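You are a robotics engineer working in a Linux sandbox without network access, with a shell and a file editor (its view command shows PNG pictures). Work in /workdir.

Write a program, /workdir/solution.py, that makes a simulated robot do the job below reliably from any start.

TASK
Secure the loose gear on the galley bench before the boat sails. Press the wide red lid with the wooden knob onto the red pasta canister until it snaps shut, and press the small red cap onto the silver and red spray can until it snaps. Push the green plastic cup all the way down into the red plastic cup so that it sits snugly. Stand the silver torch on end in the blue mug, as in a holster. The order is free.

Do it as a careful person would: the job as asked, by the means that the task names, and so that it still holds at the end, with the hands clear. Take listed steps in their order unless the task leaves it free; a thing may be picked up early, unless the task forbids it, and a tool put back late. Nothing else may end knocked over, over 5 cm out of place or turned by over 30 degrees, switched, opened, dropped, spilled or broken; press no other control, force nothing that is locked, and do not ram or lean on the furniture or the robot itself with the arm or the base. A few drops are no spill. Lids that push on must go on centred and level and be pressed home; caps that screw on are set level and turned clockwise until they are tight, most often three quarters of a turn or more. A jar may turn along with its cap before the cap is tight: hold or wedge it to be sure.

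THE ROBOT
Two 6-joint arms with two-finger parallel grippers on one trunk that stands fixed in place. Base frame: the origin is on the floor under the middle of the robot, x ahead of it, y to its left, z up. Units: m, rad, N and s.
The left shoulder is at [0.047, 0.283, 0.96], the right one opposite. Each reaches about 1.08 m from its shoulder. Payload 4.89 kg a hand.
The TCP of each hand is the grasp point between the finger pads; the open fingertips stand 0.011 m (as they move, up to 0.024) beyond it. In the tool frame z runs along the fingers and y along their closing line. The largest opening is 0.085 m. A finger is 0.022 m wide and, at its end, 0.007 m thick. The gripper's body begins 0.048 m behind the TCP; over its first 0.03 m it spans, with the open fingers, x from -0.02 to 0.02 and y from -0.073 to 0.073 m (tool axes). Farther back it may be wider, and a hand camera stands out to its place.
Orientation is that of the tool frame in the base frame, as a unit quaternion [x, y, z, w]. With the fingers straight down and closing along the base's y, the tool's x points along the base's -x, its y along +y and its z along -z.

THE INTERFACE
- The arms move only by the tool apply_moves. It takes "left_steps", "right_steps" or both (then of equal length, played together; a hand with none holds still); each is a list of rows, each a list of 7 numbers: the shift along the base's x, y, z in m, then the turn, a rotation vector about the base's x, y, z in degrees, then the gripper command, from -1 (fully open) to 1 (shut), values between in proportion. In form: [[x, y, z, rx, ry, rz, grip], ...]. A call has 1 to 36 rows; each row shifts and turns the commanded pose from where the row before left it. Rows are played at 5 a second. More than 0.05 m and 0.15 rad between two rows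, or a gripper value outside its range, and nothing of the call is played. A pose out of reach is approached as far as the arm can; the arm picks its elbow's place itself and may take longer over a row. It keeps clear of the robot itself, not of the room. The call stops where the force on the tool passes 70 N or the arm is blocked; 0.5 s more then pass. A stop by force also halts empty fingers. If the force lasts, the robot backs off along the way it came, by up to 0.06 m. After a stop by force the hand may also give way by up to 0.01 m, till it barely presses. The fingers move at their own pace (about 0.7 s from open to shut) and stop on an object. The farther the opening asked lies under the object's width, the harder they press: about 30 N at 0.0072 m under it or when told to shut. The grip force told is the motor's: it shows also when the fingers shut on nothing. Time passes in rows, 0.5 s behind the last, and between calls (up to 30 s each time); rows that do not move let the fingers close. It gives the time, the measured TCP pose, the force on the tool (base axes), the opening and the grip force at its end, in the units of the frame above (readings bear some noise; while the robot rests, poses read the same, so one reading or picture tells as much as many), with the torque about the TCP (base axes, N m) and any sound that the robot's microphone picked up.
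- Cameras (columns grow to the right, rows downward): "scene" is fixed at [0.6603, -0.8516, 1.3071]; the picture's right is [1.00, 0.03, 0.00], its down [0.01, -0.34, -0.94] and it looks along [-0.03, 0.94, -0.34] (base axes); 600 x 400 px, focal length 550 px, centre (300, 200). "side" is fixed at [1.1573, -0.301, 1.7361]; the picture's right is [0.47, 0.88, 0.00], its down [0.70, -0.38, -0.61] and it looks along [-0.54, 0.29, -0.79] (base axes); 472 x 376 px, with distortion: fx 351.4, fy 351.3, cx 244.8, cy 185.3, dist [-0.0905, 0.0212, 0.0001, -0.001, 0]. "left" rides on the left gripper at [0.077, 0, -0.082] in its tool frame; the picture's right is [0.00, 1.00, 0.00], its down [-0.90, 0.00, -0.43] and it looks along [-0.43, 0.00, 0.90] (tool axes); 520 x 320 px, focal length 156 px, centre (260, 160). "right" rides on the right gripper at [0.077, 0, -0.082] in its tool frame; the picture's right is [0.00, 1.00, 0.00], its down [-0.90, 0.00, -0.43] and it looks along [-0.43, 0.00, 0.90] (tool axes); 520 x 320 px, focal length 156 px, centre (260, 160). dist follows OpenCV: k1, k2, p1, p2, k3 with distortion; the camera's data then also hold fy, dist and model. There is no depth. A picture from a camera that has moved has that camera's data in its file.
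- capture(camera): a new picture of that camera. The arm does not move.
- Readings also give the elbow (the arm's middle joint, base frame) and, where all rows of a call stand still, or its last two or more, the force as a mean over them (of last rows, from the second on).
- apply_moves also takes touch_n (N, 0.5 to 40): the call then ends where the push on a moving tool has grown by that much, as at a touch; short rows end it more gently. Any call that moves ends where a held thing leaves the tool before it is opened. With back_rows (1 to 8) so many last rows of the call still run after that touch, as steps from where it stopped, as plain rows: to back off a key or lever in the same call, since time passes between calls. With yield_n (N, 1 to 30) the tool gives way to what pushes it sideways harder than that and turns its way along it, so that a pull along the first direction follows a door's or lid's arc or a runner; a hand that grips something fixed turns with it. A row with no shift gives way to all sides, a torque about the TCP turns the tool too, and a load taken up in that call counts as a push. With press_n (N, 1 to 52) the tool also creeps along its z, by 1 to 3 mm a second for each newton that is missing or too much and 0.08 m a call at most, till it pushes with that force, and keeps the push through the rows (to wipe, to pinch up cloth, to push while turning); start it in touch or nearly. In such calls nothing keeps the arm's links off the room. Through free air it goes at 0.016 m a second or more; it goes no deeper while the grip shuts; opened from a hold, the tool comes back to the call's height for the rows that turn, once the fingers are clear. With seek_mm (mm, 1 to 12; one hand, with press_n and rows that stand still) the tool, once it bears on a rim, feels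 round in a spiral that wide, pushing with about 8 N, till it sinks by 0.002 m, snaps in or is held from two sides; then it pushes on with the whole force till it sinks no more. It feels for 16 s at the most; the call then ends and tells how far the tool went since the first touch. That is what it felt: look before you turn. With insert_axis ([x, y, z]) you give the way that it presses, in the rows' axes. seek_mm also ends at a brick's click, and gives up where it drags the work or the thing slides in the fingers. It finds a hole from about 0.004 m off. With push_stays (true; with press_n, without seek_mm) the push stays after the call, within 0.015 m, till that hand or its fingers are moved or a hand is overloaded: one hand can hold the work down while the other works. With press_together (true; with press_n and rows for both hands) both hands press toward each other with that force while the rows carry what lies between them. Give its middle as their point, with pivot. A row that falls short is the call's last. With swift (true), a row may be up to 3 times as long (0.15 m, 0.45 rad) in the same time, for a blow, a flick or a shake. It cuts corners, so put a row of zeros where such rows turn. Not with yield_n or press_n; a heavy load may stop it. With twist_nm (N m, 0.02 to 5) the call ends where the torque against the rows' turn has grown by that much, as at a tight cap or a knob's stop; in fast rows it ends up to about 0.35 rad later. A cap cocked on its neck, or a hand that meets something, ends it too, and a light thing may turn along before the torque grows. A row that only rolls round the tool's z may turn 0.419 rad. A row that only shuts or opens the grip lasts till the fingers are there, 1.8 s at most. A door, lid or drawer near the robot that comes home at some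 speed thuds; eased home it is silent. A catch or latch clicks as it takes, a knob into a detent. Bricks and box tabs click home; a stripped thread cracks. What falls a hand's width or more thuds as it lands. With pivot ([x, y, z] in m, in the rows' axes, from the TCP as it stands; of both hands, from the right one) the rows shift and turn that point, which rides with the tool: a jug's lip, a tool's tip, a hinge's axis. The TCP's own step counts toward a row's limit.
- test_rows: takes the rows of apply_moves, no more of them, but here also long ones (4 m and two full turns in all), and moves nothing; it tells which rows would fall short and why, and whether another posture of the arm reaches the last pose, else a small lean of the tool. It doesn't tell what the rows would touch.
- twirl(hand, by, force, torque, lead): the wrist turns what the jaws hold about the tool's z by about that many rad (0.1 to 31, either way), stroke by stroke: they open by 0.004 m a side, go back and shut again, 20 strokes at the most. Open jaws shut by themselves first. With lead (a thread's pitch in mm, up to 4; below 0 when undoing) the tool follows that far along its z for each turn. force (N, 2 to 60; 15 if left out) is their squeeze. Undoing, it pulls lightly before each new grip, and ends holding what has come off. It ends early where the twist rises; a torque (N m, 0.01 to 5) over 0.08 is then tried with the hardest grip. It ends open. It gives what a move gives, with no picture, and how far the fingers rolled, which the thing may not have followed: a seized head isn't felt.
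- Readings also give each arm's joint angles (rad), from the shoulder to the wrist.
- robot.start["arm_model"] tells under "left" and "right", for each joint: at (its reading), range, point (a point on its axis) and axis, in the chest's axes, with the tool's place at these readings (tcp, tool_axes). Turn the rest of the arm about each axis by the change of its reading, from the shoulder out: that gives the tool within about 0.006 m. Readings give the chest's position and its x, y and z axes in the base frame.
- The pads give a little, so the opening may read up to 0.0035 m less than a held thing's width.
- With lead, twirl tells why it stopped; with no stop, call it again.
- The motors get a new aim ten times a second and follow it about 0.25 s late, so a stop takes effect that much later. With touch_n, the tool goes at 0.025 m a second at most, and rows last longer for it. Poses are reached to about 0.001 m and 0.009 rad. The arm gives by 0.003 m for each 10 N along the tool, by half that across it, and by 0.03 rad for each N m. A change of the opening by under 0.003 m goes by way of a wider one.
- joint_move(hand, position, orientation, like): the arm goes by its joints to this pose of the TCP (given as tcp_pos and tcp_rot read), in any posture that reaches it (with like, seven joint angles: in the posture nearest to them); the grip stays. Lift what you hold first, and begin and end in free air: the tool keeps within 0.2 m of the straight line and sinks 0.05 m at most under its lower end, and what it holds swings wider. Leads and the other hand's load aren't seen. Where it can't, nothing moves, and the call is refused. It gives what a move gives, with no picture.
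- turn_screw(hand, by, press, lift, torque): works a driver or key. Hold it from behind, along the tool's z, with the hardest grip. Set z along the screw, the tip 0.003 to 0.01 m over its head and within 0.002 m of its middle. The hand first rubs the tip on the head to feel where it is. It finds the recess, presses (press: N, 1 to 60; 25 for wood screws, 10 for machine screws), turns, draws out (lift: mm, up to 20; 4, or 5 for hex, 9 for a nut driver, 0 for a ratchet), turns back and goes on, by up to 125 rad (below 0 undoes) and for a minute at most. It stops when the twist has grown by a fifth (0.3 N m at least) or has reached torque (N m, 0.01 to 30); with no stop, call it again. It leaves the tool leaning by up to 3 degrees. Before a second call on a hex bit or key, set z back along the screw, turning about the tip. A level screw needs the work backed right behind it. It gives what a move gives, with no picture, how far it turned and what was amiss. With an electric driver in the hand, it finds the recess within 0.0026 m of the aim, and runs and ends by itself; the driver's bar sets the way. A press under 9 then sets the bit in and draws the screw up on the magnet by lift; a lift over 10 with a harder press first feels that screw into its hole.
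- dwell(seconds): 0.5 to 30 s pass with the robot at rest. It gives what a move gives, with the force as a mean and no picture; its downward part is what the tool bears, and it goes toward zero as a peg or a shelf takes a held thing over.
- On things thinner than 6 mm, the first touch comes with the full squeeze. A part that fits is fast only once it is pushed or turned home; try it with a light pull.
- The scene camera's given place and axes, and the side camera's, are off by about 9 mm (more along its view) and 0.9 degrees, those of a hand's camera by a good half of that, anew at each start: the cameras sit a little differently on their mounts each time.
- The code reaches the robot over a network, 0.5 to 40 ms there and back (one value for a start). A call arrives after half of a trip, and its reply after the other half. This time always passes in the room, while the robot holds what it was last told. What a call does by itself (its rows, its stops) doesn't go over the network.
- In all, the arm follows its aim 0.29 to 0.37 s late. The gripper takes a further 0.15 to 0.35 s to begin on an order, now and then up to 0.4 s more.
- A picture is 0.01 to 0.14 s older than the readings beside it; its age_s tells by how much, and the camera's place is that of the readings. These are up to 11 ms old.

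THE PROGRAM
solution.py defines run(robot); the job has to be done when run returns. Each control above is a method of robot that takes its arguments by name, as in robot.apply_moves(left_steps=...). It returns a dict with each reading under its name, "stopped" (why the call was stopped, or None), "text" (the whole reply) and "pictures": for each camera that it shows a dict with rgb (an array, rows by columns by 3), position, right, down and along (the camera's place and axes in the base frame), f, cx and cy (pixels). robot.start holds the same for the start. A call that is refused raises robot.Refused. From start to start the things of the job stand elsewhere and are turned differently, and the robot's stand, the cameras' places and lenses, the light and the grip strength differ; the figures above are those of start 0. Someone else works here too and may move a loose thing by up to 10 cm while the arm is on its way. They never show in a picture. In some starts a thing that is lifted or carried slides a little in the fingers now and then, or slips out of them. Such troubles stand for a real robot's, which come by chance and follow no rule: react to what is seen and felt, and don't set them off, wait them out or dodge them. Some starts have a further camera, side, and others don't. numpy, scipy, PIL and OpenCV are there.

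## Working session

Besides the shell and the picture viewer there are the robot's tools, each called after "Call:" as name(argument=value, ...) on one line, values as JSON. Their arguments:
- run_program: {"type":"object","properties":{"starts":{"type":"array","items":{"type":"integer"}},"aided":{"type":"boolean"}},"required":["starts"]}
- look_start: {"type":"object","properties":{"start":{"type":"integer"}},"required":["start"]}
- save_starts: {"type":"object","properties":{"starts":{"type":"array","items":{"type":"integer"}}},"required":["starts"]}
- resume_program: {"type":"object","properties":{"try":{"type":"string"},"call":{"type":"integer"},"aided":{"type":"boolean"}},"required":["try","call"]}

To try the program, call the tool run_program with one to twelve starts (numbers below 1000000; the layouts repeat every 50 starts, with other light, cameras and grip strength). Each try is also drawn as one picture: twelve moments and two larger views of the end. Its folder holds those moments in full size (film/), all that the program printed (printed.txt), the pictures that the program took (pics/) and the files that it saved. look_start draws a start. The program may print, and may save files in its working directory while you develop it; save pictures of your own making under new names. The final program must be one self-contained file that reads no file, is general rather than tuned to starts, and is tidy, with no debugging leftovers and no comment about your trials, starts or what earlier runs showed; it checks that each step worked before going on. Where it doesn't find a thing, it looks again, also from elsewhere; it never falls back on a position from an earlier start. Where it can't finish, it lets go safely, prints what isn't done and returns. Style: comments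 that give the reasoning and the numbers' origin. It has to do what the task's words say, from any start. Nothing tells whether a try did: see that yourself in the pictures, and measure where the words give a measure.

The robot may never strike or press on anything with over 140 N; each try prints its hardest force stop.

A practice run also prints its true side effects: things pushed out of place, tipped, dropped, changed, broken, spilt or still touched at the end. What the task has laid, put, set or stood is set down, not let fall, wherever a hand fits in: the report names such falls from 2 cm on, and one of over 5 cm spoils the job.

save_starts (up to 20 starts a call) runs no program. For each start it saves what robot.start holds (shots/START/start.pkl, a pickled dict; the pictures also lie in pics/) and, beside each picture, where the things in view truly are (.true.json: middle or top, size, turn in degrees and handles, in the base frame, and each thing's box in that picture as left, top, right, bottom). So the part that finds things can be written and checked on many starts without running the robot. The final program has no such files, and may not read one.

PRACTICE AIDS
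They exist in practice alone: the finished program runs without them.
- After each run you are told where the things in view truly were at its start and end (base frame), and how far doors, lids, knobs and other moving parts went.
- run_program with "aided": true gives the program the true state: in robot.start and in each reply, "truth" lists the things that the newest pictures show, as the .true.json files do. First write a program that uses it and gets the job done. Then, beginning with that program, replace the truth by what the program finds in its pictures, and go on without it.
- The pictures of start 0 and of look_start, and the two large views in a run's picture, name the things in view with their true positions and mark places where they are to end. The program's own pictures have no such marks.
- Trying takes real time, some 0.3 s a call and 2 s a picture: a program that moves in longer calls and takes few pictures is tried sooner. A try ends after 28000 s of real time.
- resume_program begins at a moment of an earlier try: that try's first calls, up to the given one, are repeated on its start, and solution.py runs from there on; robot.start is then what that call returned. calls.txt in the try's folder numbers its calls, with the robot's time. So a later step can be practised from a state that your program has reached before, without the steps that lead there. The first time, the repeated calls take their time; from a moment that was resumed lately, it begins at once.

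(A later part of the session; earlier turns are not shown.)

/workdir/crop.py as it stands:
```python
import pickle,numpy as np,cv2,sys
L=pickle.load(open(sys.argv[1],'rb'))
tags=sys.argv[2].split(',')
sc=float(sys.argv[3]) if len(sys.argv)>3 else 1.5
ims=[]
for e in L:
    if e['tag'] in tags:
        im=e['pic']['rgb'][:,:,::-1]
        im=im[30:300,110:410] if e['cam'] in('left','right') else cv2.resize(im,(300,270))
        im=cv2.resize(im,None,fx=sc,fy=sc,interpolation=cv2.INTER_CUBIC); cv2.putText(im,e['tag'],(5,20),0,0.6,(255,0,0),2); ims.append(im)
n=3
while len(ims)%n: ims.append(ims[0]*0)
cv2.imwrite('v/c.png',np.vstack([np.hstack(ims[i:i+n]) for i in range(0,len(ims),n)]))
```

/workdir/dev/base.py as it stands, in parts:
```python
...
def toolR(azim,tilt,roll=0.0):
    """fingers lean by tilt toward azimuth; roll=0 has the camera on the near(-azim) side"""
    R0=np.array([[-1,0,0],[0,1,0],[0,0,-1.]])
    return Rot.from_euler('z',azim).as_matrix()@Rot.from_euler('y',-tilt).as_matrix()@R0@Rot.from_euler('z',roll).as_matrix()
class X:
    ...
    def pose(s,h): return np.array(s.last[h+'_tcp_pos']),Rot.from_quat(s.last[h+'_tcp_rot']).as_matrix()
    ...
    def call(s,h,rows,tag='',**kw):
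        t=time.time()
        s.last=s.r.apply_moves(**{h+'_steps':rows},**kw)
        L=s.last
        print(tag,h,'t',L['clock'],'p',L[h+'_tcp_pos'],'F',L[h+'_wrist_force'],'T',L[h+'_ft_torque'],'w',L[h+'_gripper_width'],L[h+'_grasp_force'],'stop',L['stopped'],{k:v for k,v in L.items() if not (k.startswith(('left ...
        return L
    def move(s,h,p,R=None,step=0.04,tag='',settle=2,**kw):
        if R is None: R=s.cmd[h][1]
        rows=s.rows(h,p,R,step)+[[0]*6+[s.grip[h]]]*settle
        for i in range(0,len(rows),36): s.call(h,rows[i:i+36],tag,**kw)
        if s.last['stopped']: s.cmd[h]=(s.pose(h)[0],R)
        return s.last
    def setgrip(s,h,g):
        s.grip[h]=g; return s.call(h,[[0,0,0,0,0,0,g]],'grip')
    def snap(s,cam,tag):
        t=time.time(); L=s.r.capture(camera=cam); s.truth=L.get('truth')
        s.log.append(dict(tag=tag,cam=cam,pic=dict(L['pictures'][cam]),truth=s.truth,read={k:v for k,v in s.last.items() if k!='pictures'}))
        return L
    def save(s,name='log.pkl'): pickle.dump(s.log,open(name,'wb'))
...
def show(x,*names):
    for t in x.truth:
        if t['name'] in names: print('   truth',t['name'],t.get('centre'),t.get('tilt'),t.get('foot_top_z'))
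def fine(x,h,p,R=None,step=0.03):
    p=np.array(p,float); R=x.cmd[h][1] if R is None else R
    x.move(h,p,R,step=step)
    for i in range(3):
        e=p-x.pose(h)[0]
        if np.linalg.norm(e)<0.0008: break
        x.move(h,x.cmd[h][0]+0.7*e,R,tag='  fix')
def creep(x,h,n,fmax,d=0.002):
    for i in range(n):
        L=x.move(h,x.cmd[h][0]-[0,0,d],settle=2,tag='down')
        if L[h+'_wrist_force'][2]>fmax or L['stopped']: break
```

Call:
run_program(starts=[3], aided=true)

```text
start 3: the program ran to its end; ended at 102 s after 82 calls; force stops 0; side effects: none; picture: runs/007_start3/film.png
truly, at the start (base frame, m): canister middle [0.834, -0.16, 0.927], turned -169.0 degrees; penetrating oil can middle [0.61, 0.397, 0.941], turned 4.0 degrees; plastic cup middle [0.873, 0.219, 0.911], turned 19.0 degrees; spare beaker top [0.813, -0.027, 0.864], turned -96.0 degrees; torch middle [0.655, 0.15, 0.882], turned -10.0 degrees; mug blue top [0.667, -0.189, 0.864], turned 31.0 degrees; enamel mug middle [0.68, -0.181, 0.9], turned 31.0 degrees; lid middle [0.69, -0.36, 0.882], turned -90.0 degrees; plastic cup middle [0.813, -0.027, 0.91], turned -96.0 degrees; lid middle [0.71, 0.38, 0.883], turned -90.0 degrees
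truly, at the end (base frame, m): canister middle [0.834, -0.16, 0.927], turned -169.0 degrees; penetrating oil can middle [0.611, 0.397, 0.941], turned 4.0 degrees; plastic cup middle [0.812, -0.024, 0.954], turned 6.0 degrees; spare beaker top [0.812, -0.024, 0.864], turned -95.0 degrees; torch middle [0.655, 0.15, 0.882], turned -10.0 degrees; mug blue top [0.667, -0.189, 0.864], turned 31.0 degrees; plastic cup middle [0.812, -0.024, 0.91], turned -95.0 degrees; cereal bowl middle [1.0, -0.06, 0.894], turned -90.0 degrees; enamel mug middle [0.68, -0.181, 0.9], turned 31.0 degrees; teaspoon middle [1.095, -0.05, 0.867], turned -85.0 degrees; dish cloth middle [0.94, 0.231, 0.862]; funnel middle [1.115, -0.23, 0.922], turned -90.0 degrees; lid middle [0.69, -0.36, 0.882], turned -90.0 degrees
truly, parts that move: top drawer unit drawer slides from 0 (shut) to 475 (open) mm: 0 at the start, 0 to 0 on the way, 0 at the end; second drawer unit drawer slides from 0 (shut) to 475 (open) mm: 0 at the start, 0 to 0 on the way, 0 at the end; third drawer unit drawer slides from 0 (shut) to 475 (open) mm: 0 at the start, 0 to 0 on the way, 0 at the end
.5, 0.3, 0.2] T [-0.01, 0.0, 0.02] w 0.0853 0.0 stop None {}
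   truth plastic cup [0.813, -0.026, 0.954] 0 [0.904, 1.004]
   truth plastic cup [0.813, -0.026, 0.91] 0 [0.86, 0.96]
grip left t 83.1 p [0.8131, -0.0282, 1.0296] F [0.1, 0.4, -0.6] T [0.04, -0.02, -0.01] w 0.0644 0.1 stop None {}
 left t 84.3 p [0.8137, -0.0278, 1.0247] F [0.0, 0.2, 0.1] T [0.03, -0.03, 0.0] w 0.0644 0.4 stop stopped in row 3 (left hand): the force on the tool changed by as much as was asked; the commanded pose now lies on the row's line, as far along as the tool got {'stopped in row 3 (left hand)': "the force on the tool changed by as much as was asked; the commanded pose now lies on the row's line, as far along as the tool got"}
down left t 85.5 p [0.8136, -0.0278, 1.0244] F [-0.1, 0.2, 5.1] T [0.05, 0.01, 0.0] w 0.0644 0.1 stop None {}
down left t 87.4 p [0.8134, -0.0282, 1.0241] F [-0.2, -0.4, 5.8] T [-0.03, 0.02, 0.01] w 0.0651 1.1 stop None {}
down left t 88.6 p [0.8132, -0.0284, 1.0238] F [-1.2, -0.8, 9.1] T [-0.02, 0.05, 0.0] w 0.0657 1.6 stop None {}
down left t 89.8 p [0.813, -0.0285, 1.0233] F [-0.6, -1.3, 12.6] T [0.0, 0.02, 0.0] w 0.0664 3.4 stop None {}
down left t 91.0 p [0.8129, -0.0282, 1.023] F [1.5, -1.1, 15.9] T [-0.05, 0.04, 0.01] w 0.0673 4.5 stop None {}
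down left t 92.1 p [0.8128, -0.0281, 1.0228] F [0.6, -1.0, 17.7] T [-0.04, 0.09, -0.04] w 0.0683 6.3 stop None {}
down left t 93.9 p [0.8128, -0.028, 1.0228] F [-0.1, -1.5, 20.6] T [0.03, 0.06, -0.01] w 0.0677 6.6 stop None {}
down left t 95.1 p [0.8127, -0.0283, 1.0224] F [0.3, -1.2, 23.8] T [0.11, 0.04, 0.03] w 0.0688 8.6 stop None {}
down left t 96.3 p [0.8119, -0.0287, 1.0219] F [1.9, -0.8, 25.8] T [0.13, -0.02, 0.02] w 0.0699 9.2 stop None {}
down left t 97.5 p [0.8121, -0.0285, 1.0216] F [0.8, -2.2, 27.9] T [0.13, -0.02, 0.01] w 0.0701 10.9 stop None {}
down left t 99.3 p [0.8119, -0.0289, 1.0205] F [0.1, -2.6, 29.6] T [0.22, -0.06, 0.01] w 0.072 12.2 stop None {}
down left t 101.1 p [0.8115, -0.029, 1.0201] F [1.2, -2.7, 31.9] T [0.28, -0.09, 0.04] w 0.0723 12.3 stop None {}
 left t 102.2 p [0.8128, -0.027, 1.0457] F [1.3, 0.8, 0.2] T [-0.06, 0.08, -0.05] w 0.0621 0.2 stop stopped in row 4 (left hand): the held thing left the tool; the commanded pose is now the measured one {'stopped in row 4 (left hand)': 'the held thing left the tool; the commanded pose is now the measured one'}
   truth plastic cup [0.812, -0.024, 0.954] 0 [0.904, 1.004]
   truth plastic cup [0.812, -0.024, 0.91] 0 [0.86, 0.96]
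```

```bash
cd /workdir; d=$(ls -d runs/* | tail -1); cat $d/printed.txt | grep -v "0.69, -0.36\|0.99, -0.6" | sed 's/ stop None//; s/ left t//' | cut -c1-140; python3 crop.py $d/log.pkl capopen,capover,capon,cupover,cupopen,cupup,cupover2,cupin,s 1.4
```

```text
 right t 2.9 p [0.4513, -0.4503, 1.1978] F [0.6, 0.5, 0.1] T [0.0, 0.02, 0.01] w 0.0854 0.1 {}
 7.3 p [0.7102, 0.3795, 1.1506] F [0.0, 0.5, 0.3] T [0.0, 0.01, 0.02] w 0.085 0.0 {}
 10.1 p [0.7103, 0.3796, 0.8993] F [-0.1, -0.4, 0.2] T [-0.05, -0.01, 0.02] w 0.085 0.0 {}
  fix 11.2 p [0.7106, 0.3795, 0.9001] F [-0.2, 0.5, 0.0] T [-0.04, 0.0, 0.04] w 0.085 0.1 {}
grip 13.3 p [0.7106, 0.3795, 0.9001] F [0.6, -0.6, 0.1] T [0.04, -0.03, 0.02] w 0.0661 19.6 {}
 15.3 p [0.7093, 0.3802, 1.0826] F [-0.2, 0.3, 0.1] T [-0.01, 0.02, 0.02] w 0.0661 19.5 {}
   truth lid [0.709, 0.381, 1.065] 0 [1.042, 1.088]
 16.9 p [0.609, 0.3986, 1.0814] F [-0.6, 1.2, 1.0] T [0.03, 0.02, 0.03] w 0.0661 20.2 {}
 18.9 p [0.6089, 0.3976, 1.0378] F [0.2, -1.2, 0.5] T [0.0, 0.01, -0.02] w 0.0661 19.8 {}
  fix 20.1 p [0.6096, 0.3964, 1.0368] F [0.5, 0.4, -0.5] T [-0.02, 0.0, 0.0] w 0.0661 19.3 {}
  fix 21.3 p [0.6098, 0.3973, 1.0357] F [-0.2, 0.3, -0.5] T [0.03, -0.01, -0.02] w 0.0661 19.4 {}
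down 22.5 p [0.6109, 0.3971, 1.0338] F [-1.1, -0.6, 0.3] T [0.01, -0.03, 0.0] w 0.0661 19.9 {}
down 23.7 p [0.6106, 0.3971, 1.0314] F [-1.0, -0.6, -0.7] T [-0.01, -0.01, 0.0] w 0.0661 20.0 {}
down 24.9 p [0.6106, 0.397, 1.0312] F [-0.4, -0.3, 3.7] T [-0.01, 0.0, 0.01] w 0.0661 20.3 {}
down 26.1 p [0.6108, 0.3973, 1.0311] F [-1.6, -1.8, 10.8] T [-0.08, 0.11, 0.05] w 0.0661 20.0 {}
   truth penetrating oil can [0.61, 0.397, 0.941] 0 [0.86, 1.022]
   truth lid [0.611, 0.398, 1.014] 0 [0.991, 1.037]
grip 27.7 p [0.6106, 0.3972, 1.0313] F [-0.9, -0.6, -0.1] T [-0.01, -0.01, 0.03] w 0.085 0.0 {}
 29.1 p [0.6098, 0.3991, 1.0901] F [0.3, 0.5, 0.0] T [-0.02, 0.03, 0.01] w 0.085 0.1 {}
grip 30.9 p [0.6098, 0.3991, 1.09] F [0.4, 0.2, 0.2] T [0.0, 0.01, -0.02] w 0.0 16.5 {}
   truth penetrating oil can [0.61, 0.397, 0.941] 0 [0.86, 1.021]
   truth lid [0.61, 0.397, 1.014] 0 [0.991, 1.037]
 33.1 p [0.6094, 0.3977, 1.0607] F [-0.9, 0.6, 1.3] T [-0.02, 0.01, 0.01] w 0.0 10.2 stop stopped in row 8 (left hand): the force on the too
down 34.3 p [0.6095, 0.3977, 1.0605] F [-0.3, 0.0, 4.6] T [0.01, 0.0, 0.02] w 0.0 10.0 {}
down 35.5 p [0.6104, 0.3973, 1.0602] F [-1.7, 0.3, 9.5] T [0.0, 0.03, 0.02] w 0.0 10.0 {}
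down 36.7 p [0.6105, 0.3977, 1.0593] F [-2.2, -0.4, 14.0] T [-0.02, 0.12, 0.01] w 0.0 10.5 {'heard': 'snap'}
down 37.9 p [0.6099, 0.3977, 1.059] F [-3.4, -0.1, 16.0] T [0.03, 0.04, 0.0] w 0.0 10.2 {}
down 39.1 p [0.6098, 0.3976, 1.059] F [-3.4, -0.3, 17.4] T [0.02, 0.07, -0.01] w 0.0 9.8 {}
down 40.3 p [0.6099, 0.3976, 1.0588] F [-2.7, -0.3, 24.0] T [0.02, 0.08, 0.02] w 0.0 9.8 {}
down 41.5 p [0.61, 0.3975, 1.0588] F [-2.6, -0.2, 25.6] T [0.02, 0.11, 0.0] w 0.0 9.9 {}
down 42.7 p [0.6101, 0.3975, 1.0588] F [-3.5, 0.5, 30.6] T [-0.02, 0.08, 0.02] w 0.0 9.8 {}
down 43.9 p [0.61, 0.3974, 1.0587] F [-4.3, 1.8, 33.8] T [0.05, 0.14, -0.03] w 0.0 9.9 {}
down 45.1 p [0.6102, 0.3976, 1.0587] F [-4.1, 0.2, 39.4] T [0.06, 0.18, 0.0] w 0.0 10.7 {}
down 46.3 p [0.6103, 0.3976, 1.0586] F [-4.8, -0.2, 41.9] T [0.04, 0.18, 0.01] w 0.0 9.9 {}
 47.9 p [0.6133, 0.3963, 1.1207] F [-0.2, 0.8, 0.6] T [0.0, -0.01, -0.02] w 0.0 15.9 {}
grip 49.5 p [0.6133, 0.3963, 1.1207] F [0.1, -0.2, 0.3] T [-0.02, 0.02, 0.05] w 0.0853 0.1 {}
   truth penetrating oil can [0.611, 0.397, 0.941] 0 [0.86, 1.021]
   truth lid [0.611, 0.397, 1.013] 0 [0.99, 1.036]
 54.3 p [0.874, 0.2178, 1.1182] F [-0.7, 0.7, 0.0] T [0.01, -0.03, -0.02] w 0.0853 0.0 {}
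 56.5 p [0.871, 0.2179, 0.9633] F [-0.3, 0.4, -0.3] T [-0.01, 0.02, 0.01] w 0.0853 0.1 {}
  fix 57.7 p [0.8724, 0.2178, 0.9659] F [0.9, -0.5, 0.1] T [-0.01, -0.01, 0.02] w 0.0853 0.1 {}
  fix 58.9 p [0.8725, 0.2186, 0.9658] F [0.1, -0.7, 0.0] T [-0.03, 0.0, 0.02] w 0.0853 0.1 {}
grip 60.7 p [0.8731, 0.2186, 0.9662] F [0.3, 0.2, 0.6] T [0.0, -0.01, 0.0] w 0.0737 20.5 {}
 62.5 p [0.8718, 0.2171, 1.0991] F [-0.5, 0.5, -0.4] T [0.03, 0.01, 0.02] w 0.0737 20.0 {}
   truth plastic cup [0.871, 0.217, 1.044] 0 [0.994, 1.094]
   truth plastic cup [0.813, -0.027, 0.91] 0 [0.86, 0.96]
 65.3 p [0.8103, -0.0285, 1.0998] F [0.2, -0.2, 0.2] T [0.0, 0.02, 0.01] w 0.0737 19.7 {}
  fix 66.5 p [0.8124, -0.028, 1.0994] F [-0.3, -0.7, -0.4] T [0.01, -0.01, 0.02] w 0.0737 19.7 {}
  fix 67.7 p [0.8136, -0.0272, 1.0996] F [0.5, -0.7, -0.7] T [0.01, 0.03, 0.01] w 0.0737 19.6 {}
   truth plastic cup [0.813, -0.027, 1.044] 0 [0.994, 1.094]
   truth plastic cup [0.813, -0.027, 0.91] 0 [0.86, 0.96]
 70.7 p [0.813, -0.03, 1.0093] F [0.0, 0.4, 1.7] T [0.0, -0.02, -0.01] w 0.0737 20.0 {}
  fix 71.9 p [0.8122, -0.0278, 1.0096] F [1.0, -0.5, 0.2] T [0.02, -0.02, 0.01] w 0.0737 19.7 {}
  fix 73.1 p [0.8138, -0.026, 1.0096] F [0.0, -0.7, -0.4] T [-0.02, 0.01, -0.03] w 0.0737 19.8 {}
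  fix 74.3 p [0.814, -0.0258, 1.0103] F [-0.8, 1.0, -0.6] T [-0.01, -0.01, -0.02] w 0.0737 20.1 {}
down 75.5 p [0.8129, -0.0256, 1.0098] F [1.1, -0.5, 2.9] T [0.03, -0.05, 0.03] w 0.0737 19.8 {}
down 76.7 p [0.8128, -0.0256, 1.0097] F [0.1, -0.2, 6.7] T [0.02, -0.02, 0.0] w 0.0737 19.5 {}
down 77.9 p [0.8127, -0.026, 1.0096] F [0.6, 1.6, 10.0] T [0.05, -0.06, 0.03] w 0.0737 19.4 {}
down 79.1 p [0.8124, -0.026, 1.0084] F [0.9, 1.0, 12.3] T [0.02, 0.01, 0.01] w 0.0737 19.8 {}
   truth plastic cup [0.813, -0.026, 0.954] 0 [0.904, 1.004]
   truth plastic cup [0.813, -0.026, 0.91] 0 [0.86, 0.96]
grip 80.7 p [0.8123, -0.026, 1.0085] F [-0.4, 0.0, 0.3] T [-0.05, 0.0, 0.01] w 0.0853 0.1 {}
 81.9 p [0.8131, -0.0282, 1.0296] F [0.5, 0.3, 0.2] T [-0.01, 0.0, 0.02] w 0.0853 0.0 {}
   truth plastic cup [0.813, -0.026, 0.954] 0 [0.904, 1.004]
   truth plastic cup [0.813, -0.026, 0.91] 0 [0.86, 0.96]
grip 83.1 p [0.8131, -0.0282, 1.0296] F [0.1, 0.4, -0.6] T [0.04, -0.02, -0.01] w 0.0644 0.1 {}
 84.3 p [0.8137, -0.0278, 1.0247] F [0.0, 0.2, 0.1] T [0.03, -0.03, 0.0] w 0.0644 0.4 stop stopped in row 3 (left hand): the force on the to
down 85.5 p [0.8136, -0.0278, 1.0244] F [-0.1, 0.2, 5.1] T [0.05, 0.01, 0.0] w 0.0644 0.1 {}
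down 87.4 p [0.8134, -0.0282, 1.0241] F [-0.2, -0.4, 5.8] T [-0.03, 0.02, 0.01] w 0.0651 1.1 {}
down 88.6 p [0.8132, -0.0284, 1.0238] F [-1.2, -0.8, 9.1] T [-0.02, 0.05, 0.0] w 0.0657 1.6 {}
down 89.8 p [0.813, -0.0285, 1.0233] F [-0.6, -1.3, 12.6] T [0.0, 0.02, 0.0] w 0.0664 3.4 {}
down 91.0 p [0.8129, -0.0282, 1.023] F [1.5, -1.1, 15.9] T [-0.05, 0.04, 0.01] w 0.0673 4.5 {}
down 92.1 p [0.8128, -0.0281, 1.0228] F [0.6, -1.0, 17.7] T [-0.04, 0.09, -0.04] w 0.0683 6.3 {}
down 93.9 p [0.8128, -0.028, 1.0228] F [-0.1, -1.5, 20.6] T [0.03, 0.06, -0.01] w 0.0677 6.6 {}
down 95.1 p [0.8127, -0.0283, 1.0224] F [0.3, -1.2, 23.8] T [0.11, 0.04, 0.03] w 0.0688 8.6 {}
down 96.3 p [0.8119, -0.0287, 1.0219] F [1.9, -0.8, 25.8] T [0.13, -0.02, 0.02] w 0.0699 9.2 {}
down 97.5 p [0.8121, -0.0285, 1.0216] F [0.8, -2.2, 27.9] T [0.13, -0.02, 0.01] w 0.0701 10.9 {}
down 99.3 p [0.8119, -0.0289, 1.0205] F [0.1, -2.6, 29.6] T [0.22, -0.06, 0.01] w 0.072 12.2 {}
down 101.1 p [0.8115, -0.029, 1.0201] F [1.2, -2.7, 31.9] T [0.28, -0.09, 0.04] w 0.0723 12.3 {}
 102.2 p [0.8128, -0.027, 1.0457] F [1.3, 0.8, 0.2] T [-0.06, 0.08, -0.05] w 0.0621 0.2 stop stopped in row 4 (left hand): the held thing le
   truth plastic cup [0.812, -0.024, 0.954] 0 [0.904, 1.004]
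   truth plastic cup [0.812, -0.024, 0.91] 0 [0.86, 0.96]
```

View /workdir/v/c.png

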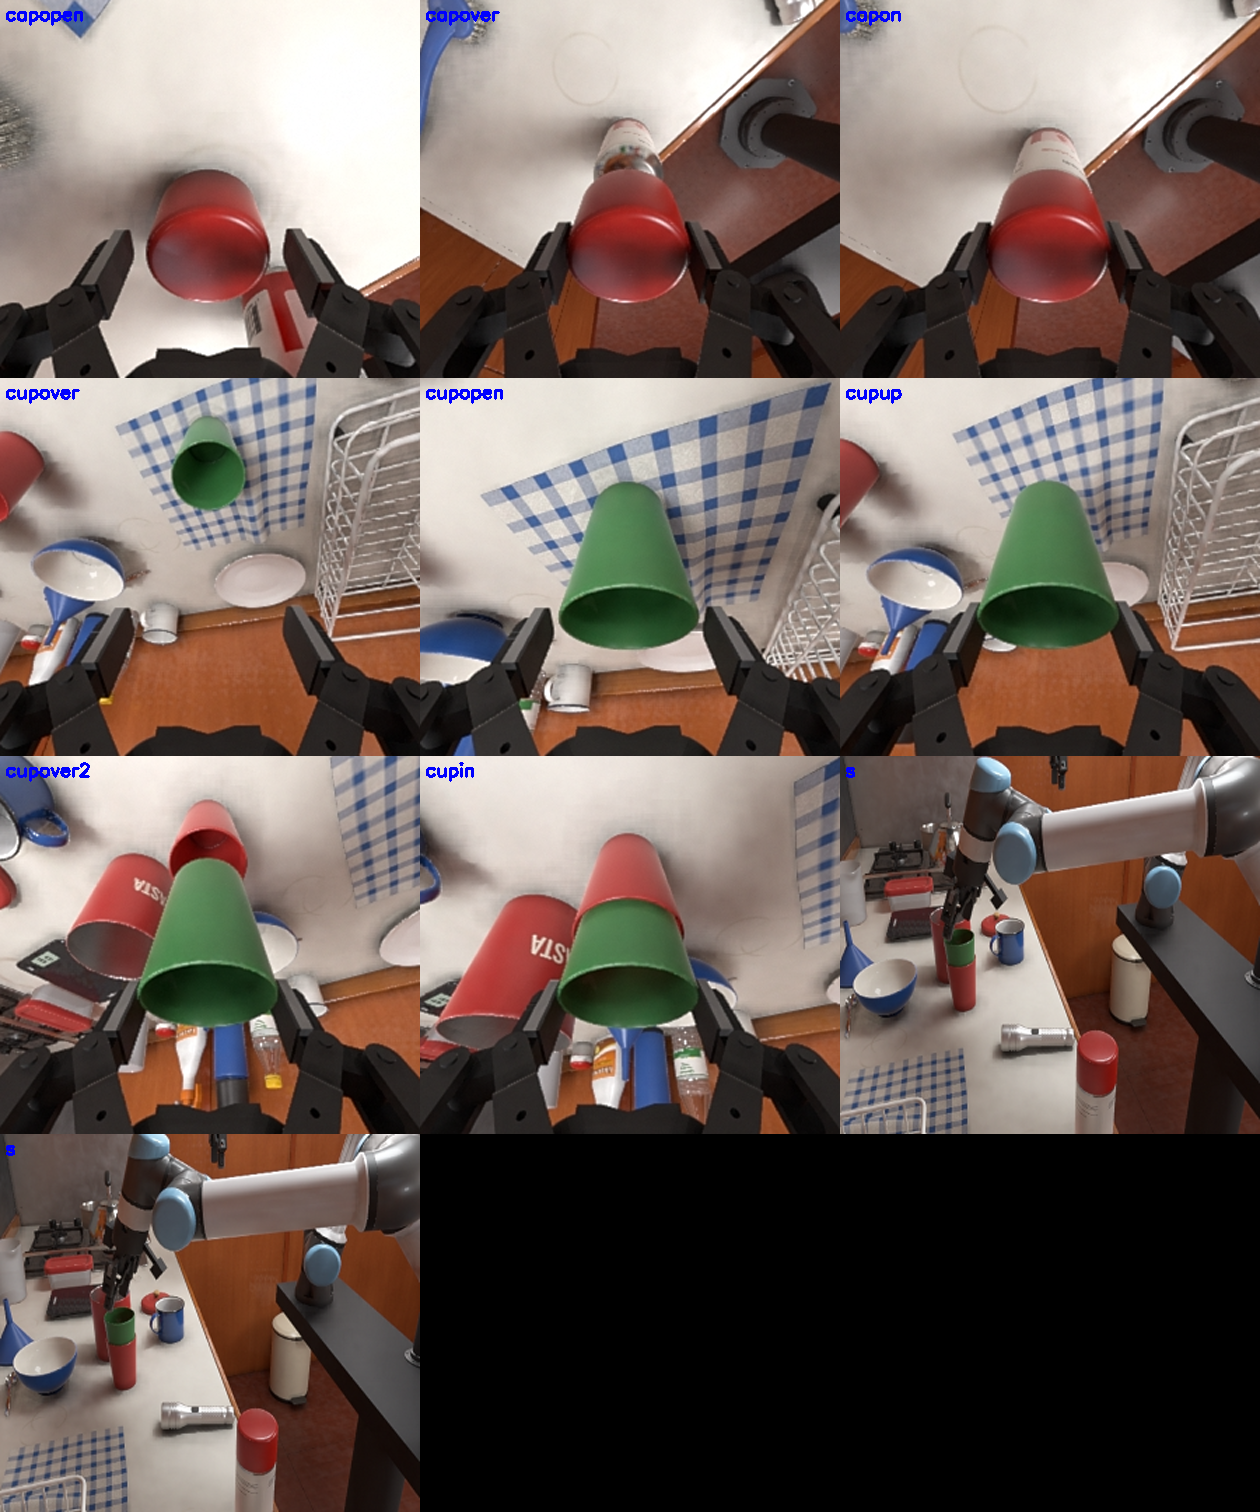

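```bash
cd /workdir; cat > dev/kin.py <<'E'
def ik(hand,p,R):
    p=np.array(p,float); R=np.array(R,float)
    m=np.array([1,-1 if hand=='left' else 1,1.])
    p=p*m; x=R[:,0]*m; z=R[:,2]*m
    W=p-0.242*z-[0.06,-0.42,0.96]
    d=0.134; rho=np.hypot(W[0],W[1])
    if rho<d: return None
    q1=np.arctan2(W[1],W[0])-np.arcsin(d/rho)
    e=np.array([np.cos(q1),np.sin(q1),0]); n=np.array([-e[1],e[0],0])
    q6=np.arccos(z@n); a=np.cross(z,n); a/=np.linalg.norm(a)
    V=W-0.1*a; r,h=V@e,V[2]
    c=(r*r+h*h-0.425**2-0.392**2)/(2*0.425*0.392)
    if abs(c)>1: return None
    q4=np.arccos(c); q2=np.arctan2(r,h)-np.arctan2(0.392*np.sin(q4),0.425+0.392*c)
    phi=np.arctan2(-a[2],a@e); q5=(q2+q4-phi+1.3)%(2*np.pi)-1.3
    q7=np.arctan2(-x@np.cross(z,a),-x@a)
    return np.array([q1,q2,q4,q5,q6,q7])
E
cat dev/base.py dev/kin.py > /tmp/t.py; cat >> /tmp/t.py <<'E'
for e in pickle.load(open('runs/007_start3/log.pkl','rb'))[::4]+pickle.load(open('runs/005_start3/log.pkl','rb'))[2:5]:
    r=e['read'];h=e['cam'] if e['cam']!='scene' else 'left'
    print(ik(h,r[h+'_tcp_pos'],Rot.from_quat(r[h+'_tcp_rot']).as_matrix()),r[h+'_joint angles'])
u=np.radians(114)
for h in('right','left'):
  for a in(30,45):
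    for roll in(0,np.pi):
        print(h,a,roll,ik(h,[0.52,-0.045,0.885],toolR(u,np.radians(a),roll)))
for az in range(-180,180,45): print(az,[ik('right',[0.714,-0.069,0.98],toolR(np.radians(az),np.radians(45),roll)) for roll in(0,np.pi)])
E
python3 /tmp/t.py; grep -h -o '"name": "\(torch\|mug blue\|enamel mug\|plastic cup\|penetrating oil can\)"[^}]*yaw": [-0-9.]*' shots/4/pics/*.true.json | sort -u
```

```text
[-0.1458  0.4844  1.6031  2.0837  1.5684  2.2055] [-0.147, 0.483, 0.0, 1.604, 2.084, 1.569, 2.204]
[-0.2058  0.1373  1.7118  1.8468  1.5675  2.1454] [-0.206, 0.138, 0.0, 1.71, 1.847, 1.567, 2.145]
[ 0.0549  0.6915  1.2349  2.3149  1.4777 -0.2258] [0.054, 0.691, 0.0, 1.236, 2.316, 1.478, -0.227]
[ 0.3603  0.7554  1.0136  2.1666  1.496  -0.1725] [0.36, 0.756, 0.0, 1.012, 2.166, 1.494, -0.175]
[ 0.3612  0.7444  0.9336  2.0694  1.4959 -0.1713] [0.361, 0.74, 0.0, 0.939, 2.072, 1.496, -0.171]
[-0.1147  0.4108  1.4376  1.8484  1.5708 -0.1147] [-0.115, 0.41, 0.0, 1.436, 1.847, 1.571, -0.115]
[0.1765 0.6694 0.9255 1.8874 1.6231 0.1748] [0.176, 0.67, 0.0, 0.925, 1.888, 1.621, 0.173]
[0.3365 0.7861 0.7706 1.936  1.7033 0.309 ] [0.337, 0.785, 0.0, 0.771, 1.937, 1.703, 0.311]
right 30 0 [ 0.2433  0.3779  1.8857  2.1632  1.0561 -1.7729]
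right 30 3.141592653589793 [0.2433 0.3779 1.8857 2.1632 1.0561 1.3687]
right 45 0 [ 0.1555  0.4196  1.8999  2.0648  0.8193 -1.9351]
right 45 3.141592653589793 [0.1555 0.4196 1.8999 2.0648 0.8193 1.2065]
left 30 0 [0.6712 0.7707 1.124  1.4216 1.8041 2.7174]
left 30 3.141592653589793 [ 0.6712  0.7707  1.124   1.4216  1.8041 -0.4242]
left 45 0 [0.7    0.9576 0.8228 1.0478 1.8847 2.811 ]
left 45 3.141592653589793 [ 0.7     0.9576  0.8228  1.0478  1.8847 -0.3306]
-180 [None, None]
-135 [None, None]
-90 [array([0.5129, 0.9452, 0.6605, 1.1495, 2.2346, 2.2434]), array([ 0.5129,  0.9452,  0.6605,  1.1495,  2.2346, -0.8982])]
-45 [array([0.5354, 0.6335, 1.4012, 2.2773, 2.3256, 1.2243]), array([ 0.5354,  0.6335,  1.4012,  2.2773,  2.3256, -1.9173])]
0 [array([0.4021, 0.5039, 1.7544, 3.0022, 1.8512, 0.2921]), array([ 0.4021,  0.5039,  1.7544,  3.0022,  1.8512, -2.8494])]
45 [array([ 0.1744,  0.4589,  1.8143,  2.9595,  1.1531, -0.4598]), array([0.1744, 0.4589, 1.8143, 2.9595, 1.1531, 2.6818])]
90 [array([ 0.0695,  0.5371,  1.5136,  2.1201,  0.7878, -1.4726]), array([0.0695, 0.5371, 1.5136, 2.1201, 0.7878, 1.669 ])]
135 [array([ 0.122 ,  0.8582,  0.8002,  1.1065,  0.9799, -2.4062]), array([0.122 , 0.8582, 0.8002, 1.1065, 0.9799, 0.7354])]
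"name": "enamel mug", "centre": [0.708, -0.069, 0.9], "size": [0.118, 0.086, 0.08], "yaw": -85.0
"name": "penetrating oil can", "centre": [0.532, 0.26, 0.941], "size": [0.066, 0.066, 0.162], "yaw": 21.0
"name": "plastic cup", "centre": [0.707, 0.099, 0.91], "size": [0.074, 0.072, 0.1], "yaw": 140.0
"name": "plastic cup", "centre": [0.834, 0.265, 0.911], "size": [0.074, 0.072, 0.1], "yaw": -51.0
"name": "torch", "centre": [0.508, -0.02, 0.882], "size": [0.167, 0.044, 0.044], "yaw": 114.0
```

```bash
cd /workdir; cat dev/base.py > solution.py; cat >> solution.py <<'E'
def run(robot):
    x=X(robot); D=toolR(-0.3,0.0)
    h='left'
    x.move(h,[0.834,0.265,1.1],D); x.snap(h,'cupover')
    fine(x,h,[0.834,0.265,0.96],D); x.snap(h,'cupopen'); x.setgrip(h,1)
    x.move(h,[0.834,0.265,1.1],D)
    fine(x,h,[0.707,0.099,1.1],D)
    x.move(h,[0.707,0.099,1.02],D)
    x.move(h,[0.707,0.099,0.98],D,step=0.004,touch_n=4)
    x.snap(h,'cupin'); show(x,'plastic cup')
    for i in range(4):
        x.call(h,[[0,0,0,0,0,3,1]]*5,'twist',press_n=7)
    x.snap(h,'cupin'); show(x,'plastic cup')
    x.cmd[h]=x.pose(h)
    x.setgrip(h,-1); x.move(h,[0.707,0.099,1.05]); x.setgrip(h,-0.6)
    x.move(h,[0.707,0.099,0.98],step=0.005,touch_n=3)
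    creep(x,h,8,55,0.004); x.snap(h,'cuppress'); show(x,'plastic cup')
    x.move(h,[0.707,0.099,1.15]); x.cmd[h]=x.pose(h); x.move(h,[0.5,0.45,1.25],toolR(0,0))
    h='right'
    u=np.radians(114); U=np.array([np.cos(u),np.sin(u),0]); c=np.array([0.508,-0.02,0.88])
    R=toolR(u,np.radians(45),np.pi); g=c-0.03*U+[0,0,0.003]-0.008*R[:,2]
    x.move(h,[0.52,-0.1,1.15],toolR(u,0.1,np.pi)); x.move(h,g+[0,0,0.12],R); x.snap(h,'tover'); x.setgrip(h,-0.3)
    fine(x,h,g,R); x.snap(h,'topen'); x.setgrip(h,1); x.snap(h,'tshut')
    x.move(h,g+[0,0,0.2]); x.snap(h,'tup'); show(x,'torch')
    R2=toolR(u+np.pi,np.radians(45),0)
    x.move(h,g+[0,0,0.22],R2); x.snap(h,'tturn'); show(x,'torch')
    R3=toolR(-0.6,np.radians(45),0)
    off=R3@R.T@(c+0.0835*U+[0,0,0.002]-g); print(off)
    m=np.array([0.707,-0.054,0.864])
    fine(x,h,m-off+[0,0,0.11],R3); x.snap(h,'tmug'); x.snap('scene','s'); show(x,'torch')
    x.move(h,m-off+[0,0,0.015]); x.move(h,m-off-[0,0,0.01],step=0.004,touch_n=2); x.snap(h,'tin'); show(x,'torch')
    x.setgrip(h,-0.4); x.snap(h,'tfree'); show(x,'torch')
    x.move(h,x.cmd[h][0]-0.08*R3[:,2]); x.snap(h,'tdone');x.snap('scene','s'); show(x,'torch','enamel mug')
    x.save()
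E
```

```text
(no output)
```

Call:
run_program(starts=[4], aided=true)

```text
start 4: the program ran to its end; ended at 74 s after 57 calls; force stops 0; side effects: none; picture: runs/008_start4/film.png
truly, at the start (base frame, m): canister middle [0.845, -0.17, 0.927], turned 22.0 degrees; penetrating oil can middle [0.532, 0.26, 0.941], turned 21.0 degrees; plastic cup middle [0.834, 0.265, 0.911], turned -51.0 degrees; spare beaker top [0.707, 0.099, 0.864], turned 140.0 degrees; torch middle [0.508, -0.02, 0.882], turned 114.0 degrees; lid middle [0.61, 0.43, 0.883], turned -90.0 degrees; lid middle [0.59, -0.31, 0.882], turned -90.0 degrees; plastic cup middle [0.707, 0.099, 0.91], turned 140.0 degrees; enamel mug middle [0.708, -0.069, 0.9], turned -85.0 degrees
truly, at the end (base frame, m): canister middle [0.845, -0.17, 0.927], turned 22.0 degrees; penetrating oil can middle [0.532, 0.26, 0.941], turned 21.0 degrees; plastic cup middle [0.709, 0.098, 0.955], turned 9.0 degrees; spare beaker top [0.709, 0.098, 0.864], turned -161.0 degrees; torch middle [0.697, -0.049, 0.946], turned -28.0 degrees; mug blue top [0.707, -0.054, 0.864], turned -85.0 degrees; enamel mug middle [0.708, -0.069, 0.9], turned -85.0 degrees; plastic cup middle [0.709, 0.098, 0.91], turned -161.0 degrees; cereal bowl middle [0.9, -0.01, 0.894], turned -90.0 degrees; lid middle [0.59, -0.31, 0.882], turned -90.0 degrees; teaspoon middle [0.995, 0.0, 0.867], turned -85.0 degrees; lid middle [0.61, 0.43, 0.883], turned -90.0 degrees; dish cloth middle [0.84, 0.281, 0.862]; funnel middle [1.015, -0.18, 0.922], turned -90.0 degrees; kitchen scale middle [0.84, -0.395, 0.869], turned -90.0 degrees
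truly, parts that move: top drawer unit drawer slides from 0 (shut) to 475 (open) mm: 0 at the start, 0 to 0 on the way, 0 at the end

   truth plastic cup [0.71, 0.097, 0.955] 1 [0.904, 1.006]
   truth plastic cup [0.71, 0.097, 0.91] 1 [0.859, 0.96]
 left t 42.3 p [0.7072, 0.0988, 1.052] F [1.0, -0.1, -0.4] T [0.0, 0.12, 0.01] w 0.0679 0.0 stop stopped in row 4 (left hand): the held thing left the tool; the commanded pose is now the measured one {'stopped in row 4 (left hand)': 'the held thing left the tool; the commanded pose is now the measured one'}
 left t 45.7 p [0.4991, 0.45, 1.2517] F [0.2, -1.2, 0.1] T [-0.01, -0.02, 0.01] w 0.0679 0.0 stop None {}
 right t 48.6 p [0.5198, -0.0995, 1.1491] F [-0.1, -0.5, 0.2] T [-0.01, 0.03, 0.02] w 0.0852 0.0 stop None {}
 right t 50.6 p [0.5228, -0.0511, 1.0081] F [-0.3, -0.4, -0.1] T [0.0, -0.03, -0.03] w 0.0852 0.1 stop None {}
grip right t 52.1 p [0.5228, -0.0511, 1.0081] F [-0.1, 0.3, 0.5] T [0.03, -0.03, 0.03] w 0.0548 0.0 stop None {}
 right t 54.0 p [0.5232, -0.0515, 0.8881] F [0.3, -0.9, 0.6] T [-0.02, 0.01, -0.03] w 0.0548 0.1 stop None {}
  fix right t 55.2 p [0.5223, -0.0526, 0.8889] F [-0.6, 0.2, -1.0] T [-0.01, 0.0, -0.01] w 0.0548 0.1 stop None {}
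grip right t 57.3 p [0.5225, -0.0527, 0.8893] F [-0.3, -0.2, 2.8] T [-0.09, 0.01, 0.02] w 0.0438 43.7 stop None {}
 right t 59.4 p [0.5232, -0.0509, 1.0867] F [-0.1, 0.2, -2.3] T [0.07, -0.02, -0.02] w 0.0438 43.5 stop None {}
   truth torch [0.541, -0.091, 1.079] 0 [1.056, 1.102]
 right t 62.9 p [0.5227, -0.0517, 1.108] F [0.3, -0.3, -1.3] T [0.02, 0.0, 0.03] w 0.0438 43.7 stop None {}
   truth torch [0.525, -0.058, 1.152] 90 [1.068, 1.235]
[ 0.0055 -0.0038 -0.1192]
 right t 65.2 p [0.7017, -0.0491, 1.0922] F [0.6, 0.4, -2.6] T [0.0, 0.06, -0.01] w 0.0438 42.9 stop None {}
  fix right t 66.4 p [0.7017, -0.0499, 1.0932] F [-0.1, -0.2, -2.5] T [0.0, 0.0, 0.01] w 0.0438 43.8 stop None {}
   truth torch [0.708, -0.054, 1.137] 90 [1.053, 1.22]
 right t 68.1 p [0.7016, -0.0488, 0.9978] F [0.8, 0.5, -1.5] T [0.0, -0.01, -0.02] w 0.0438 43.3 stop None {}
 right t 70.6 p [0.7015, -0.0499, 0.9725] F [0.3, -0.1, -2.0] T [0.04, 0.02, 0.0] w 0.0438 43.9 stop None {}
   truth torch [0.707, -0.054, 1.016] 90 [0.933, 1.1]
grip right t 71.9 p [0.7015, -0.0499, 0.9725] F [0.3, 0.7, 0.0] T [-0.02, 0.01, 0.0] w 0.0599 0.1 stop None {}
   truth torch [0.697, -0.049, 0.946] 93 [0.861, 1.031]
 right t 73.5 p [0.6543, -0.0177, 1.029] F [-1.4, 0.4, -0.6] T [0.02, 0.03, 0.0] w 0.0599 0.2 stop None {}
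   truth torch [0.697, -0.049, 0.946] 93 [0.861, 1.031]
   truth enamel mug [0.708, -0.069, 0.9] 0 [0.86, 0.94]
```

```bash
cd /workdir; d=$(ls -d runs/* | tail -1); cat $d/printed.txt | head -36| sed 's/ stop None//; s/ left t//' | cut -c1-140; python3 crop.py $d/log.pkl cuppress,tover,topen,tup,tturn,tmug,tin,tdone,s 1.3
```

```text
 3.1 p [0.8332, 0.2644, 1.1011] F [0.2, 0.3, 0.6] T [0.01, -0.04, 0.01] w 0.0852 0.1 {}
 5.2 p [0.8343, 0.2641, 0.961] F [0.2, 0.0, 0.4] T [-0.01, 0.02, 0.01] w 0.0852 0.0 {}
  fix 6.5 p [0.8345, 0.2653, 0.96] F [1.0, 0.5, 0.7] T [-0.01, -0.02, -0.02] w 0.0852 0.1 {}
grip 8.4 p [0.8345, 0.2652, 0.9605] F [0.4, -0.4, 0.3] T [0.05, 0.02, 0.04] w 0.0733 43.2 {}
 10.2 p [0.8339, 0.2654, 1.1015] F [0.0, 0.1, -0.7] T [0.0, 0.0, 0.0] w 0.0733 44.2 {}
 12.7 p [0.7084, 0.0995, 1.1006] F [-0.9, -0.8, -0.9] T [0.0, -0.01, -0.01] w 0.0733 43.5 {}
  fix 13.9 p [0.7074, 0.0986, 1.1003] F [-1.1, 0.8, -0.8] T [0.0, -0.02, 0.02] w 0.0733 43.6 {}
 15.4 p [0.7085, 0.0981, 1.0197] F [-0.8, 0.4, -0.1] T [0.0, 0.0, -0.01] w 0.0733 43.3 {}
 17.3 p [0.7077, 0.0986, 1.0055] F [0.2, 0.3, -0.3] T [0.02, 0.0, 0.0] w 0.0733 43.7 stop stopped in row 7 (left hand): the force on the too
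   truth plastic cup [0.707, 0.099, 0.956] 0 [0.906, 1.006]
   truth plastic cup [0.707, 0.098, 0.91] 0 [0.86, 0.96]
twist 18.9 p [0.708, 0.0993, 1.0053] F [1.5, 1.6, 7.3] T [0.14, 0.01, -0.05] w 0.0733 42.8 {}
twist 20.6 p [0.7084, 0.0989, 1.0051] F [-0.2, 0.9, 5.3] T [0.1, 0.11, -0.01] w 0.0733 43.5 {}
twist 22.3 p [0.7085, 0.0993, 1.005] F [-0.2, 1.7, 6.5] T [0.24, 0.09, -0.02] w 0.0733 43.5 {}
twist 23.9 p [0.7083, 0.0994, 1.0049] F [0.4, -0.1, 5.0] T [0.19, 0.07, -0.04] w 0.0733 44.1 {}
   truth plastic cup [0.708, 0.099, 0.955] 0 [0.905, 1.006]
   truth plastic cup [0.708, 0.099, 0.91] 0 [0.86, 0.96]
grip 25.6 p [0.7083, 0.0993, 1.005] F [0.9, 0.3, 0.3] T [-0.01, 0.01, -0.01] w 0.0849 0.0 {}
 27.1 p [0.7069, 0.0978, 1.0459] F [0.6, -0.7, 0.5] T [0.01, -0.01, 0.01] w 0.0849 0.0 {}
grip 28.3 p [0.7069, 0.0978, 1.0459] F [-0.6, -0.5, 0.2] T [0.0, -0.02, 0.01] w 0.0681 0.0 {}
 30.4 p [0.7065, 0.0988, 1.0221] F [0.6, 0.1, 0.8] T [-0.03, -0.02, 0.0] w 0.0681 0.2 stop stopped in row 8 (left hand): the force on the to
down 31.6 p [0.7065, 0.0988, 1.0217] F [-1.2, 0.4, 6.9] T [0.02, 0.01, 0.0] w 0.0688 1.7 {}
down 32.9 p [0.7064, 0.0987, 1.021] F [0.2, 0.7, 12.8] T [0.03, -0.01, 0.0] w 0.0698 4.6 {}
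down 34.1 p [0.7066, 0.0987, 1.0205] F [-0.4, 0.5, 19.7] T [0.03, 0.05, 0.01] w 0.0702 8.8 {}
down 35.4 p [0.7067, 0.0985, 1.0202] F [-1.8, 0.5, 27.3] T [0.06, 0.07, 0.03] w 0.0713 11.3 {}
down 36.6 p [0.707, 0.0985, 1.0197] F [-2.9, 2.2, 34.3] T [0.07, 0.05, -0.02] w 0.0723 16.3 {}
down 38.5 p [0.7066, 0.0986, 1.0193] F [-2.9, 1.6, 39.9] T [-0.08, -0.12, 0.03] w 0.0729 20.2 {}
down 39.8 p [0.7072, 0.0985, 1.0188] F [-5.1, 3.2, 47.8] T [-0.01, -0.01, -0.02] w 0.0739 24.9 {}
down 41.0 p [0.7072, 0.0986, 1.0178] F [-6.3, 3.3, 54.8] T [-0.22, -0.11, 0.01] w 0.0753 29.7 {}
   truth plastic cup [0.71, 0.097, 0.955] 1 [0.904, 1.006]
   truth plastic cup [0.71, 0.097, 0.91] 1 [0.859, 0.96]
 42.3 p [0.7072, 0.0988, 1.052] F [1.0, -0.1, -0.4] T [0.0, 0.12, 0.01] w 0.0679 0.0 stop stopped in row 4 (left hand): the held thing left 
 45.7 p [0.4991, 0.45, 1.2517] F [0.2, -1.2, 0.1] T [-0.01, -0.02, 0.01] w 0.0679 0.0 {}
 right t 48.6 p [0.5198, -0.0995, 1.1491] F [-0.1, -0.5, 0.2] T [-0.01, 0.03, 0.02] w 0.0852 0.0 {}
 right t 50.6 p [0.5228, -0.0511, 1.0081] F [-0.3, -0.4, -0.1] T [0.0, -0.03, -0.03] w 0.0852 0.1 {}
grip right t 52.1 p [0.5228, -0.0511, 1.0081] F [-0.1, 0.3, 0.5] T [0.03, -0.03, 0.03] w 0.0548 0.0 {}
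```

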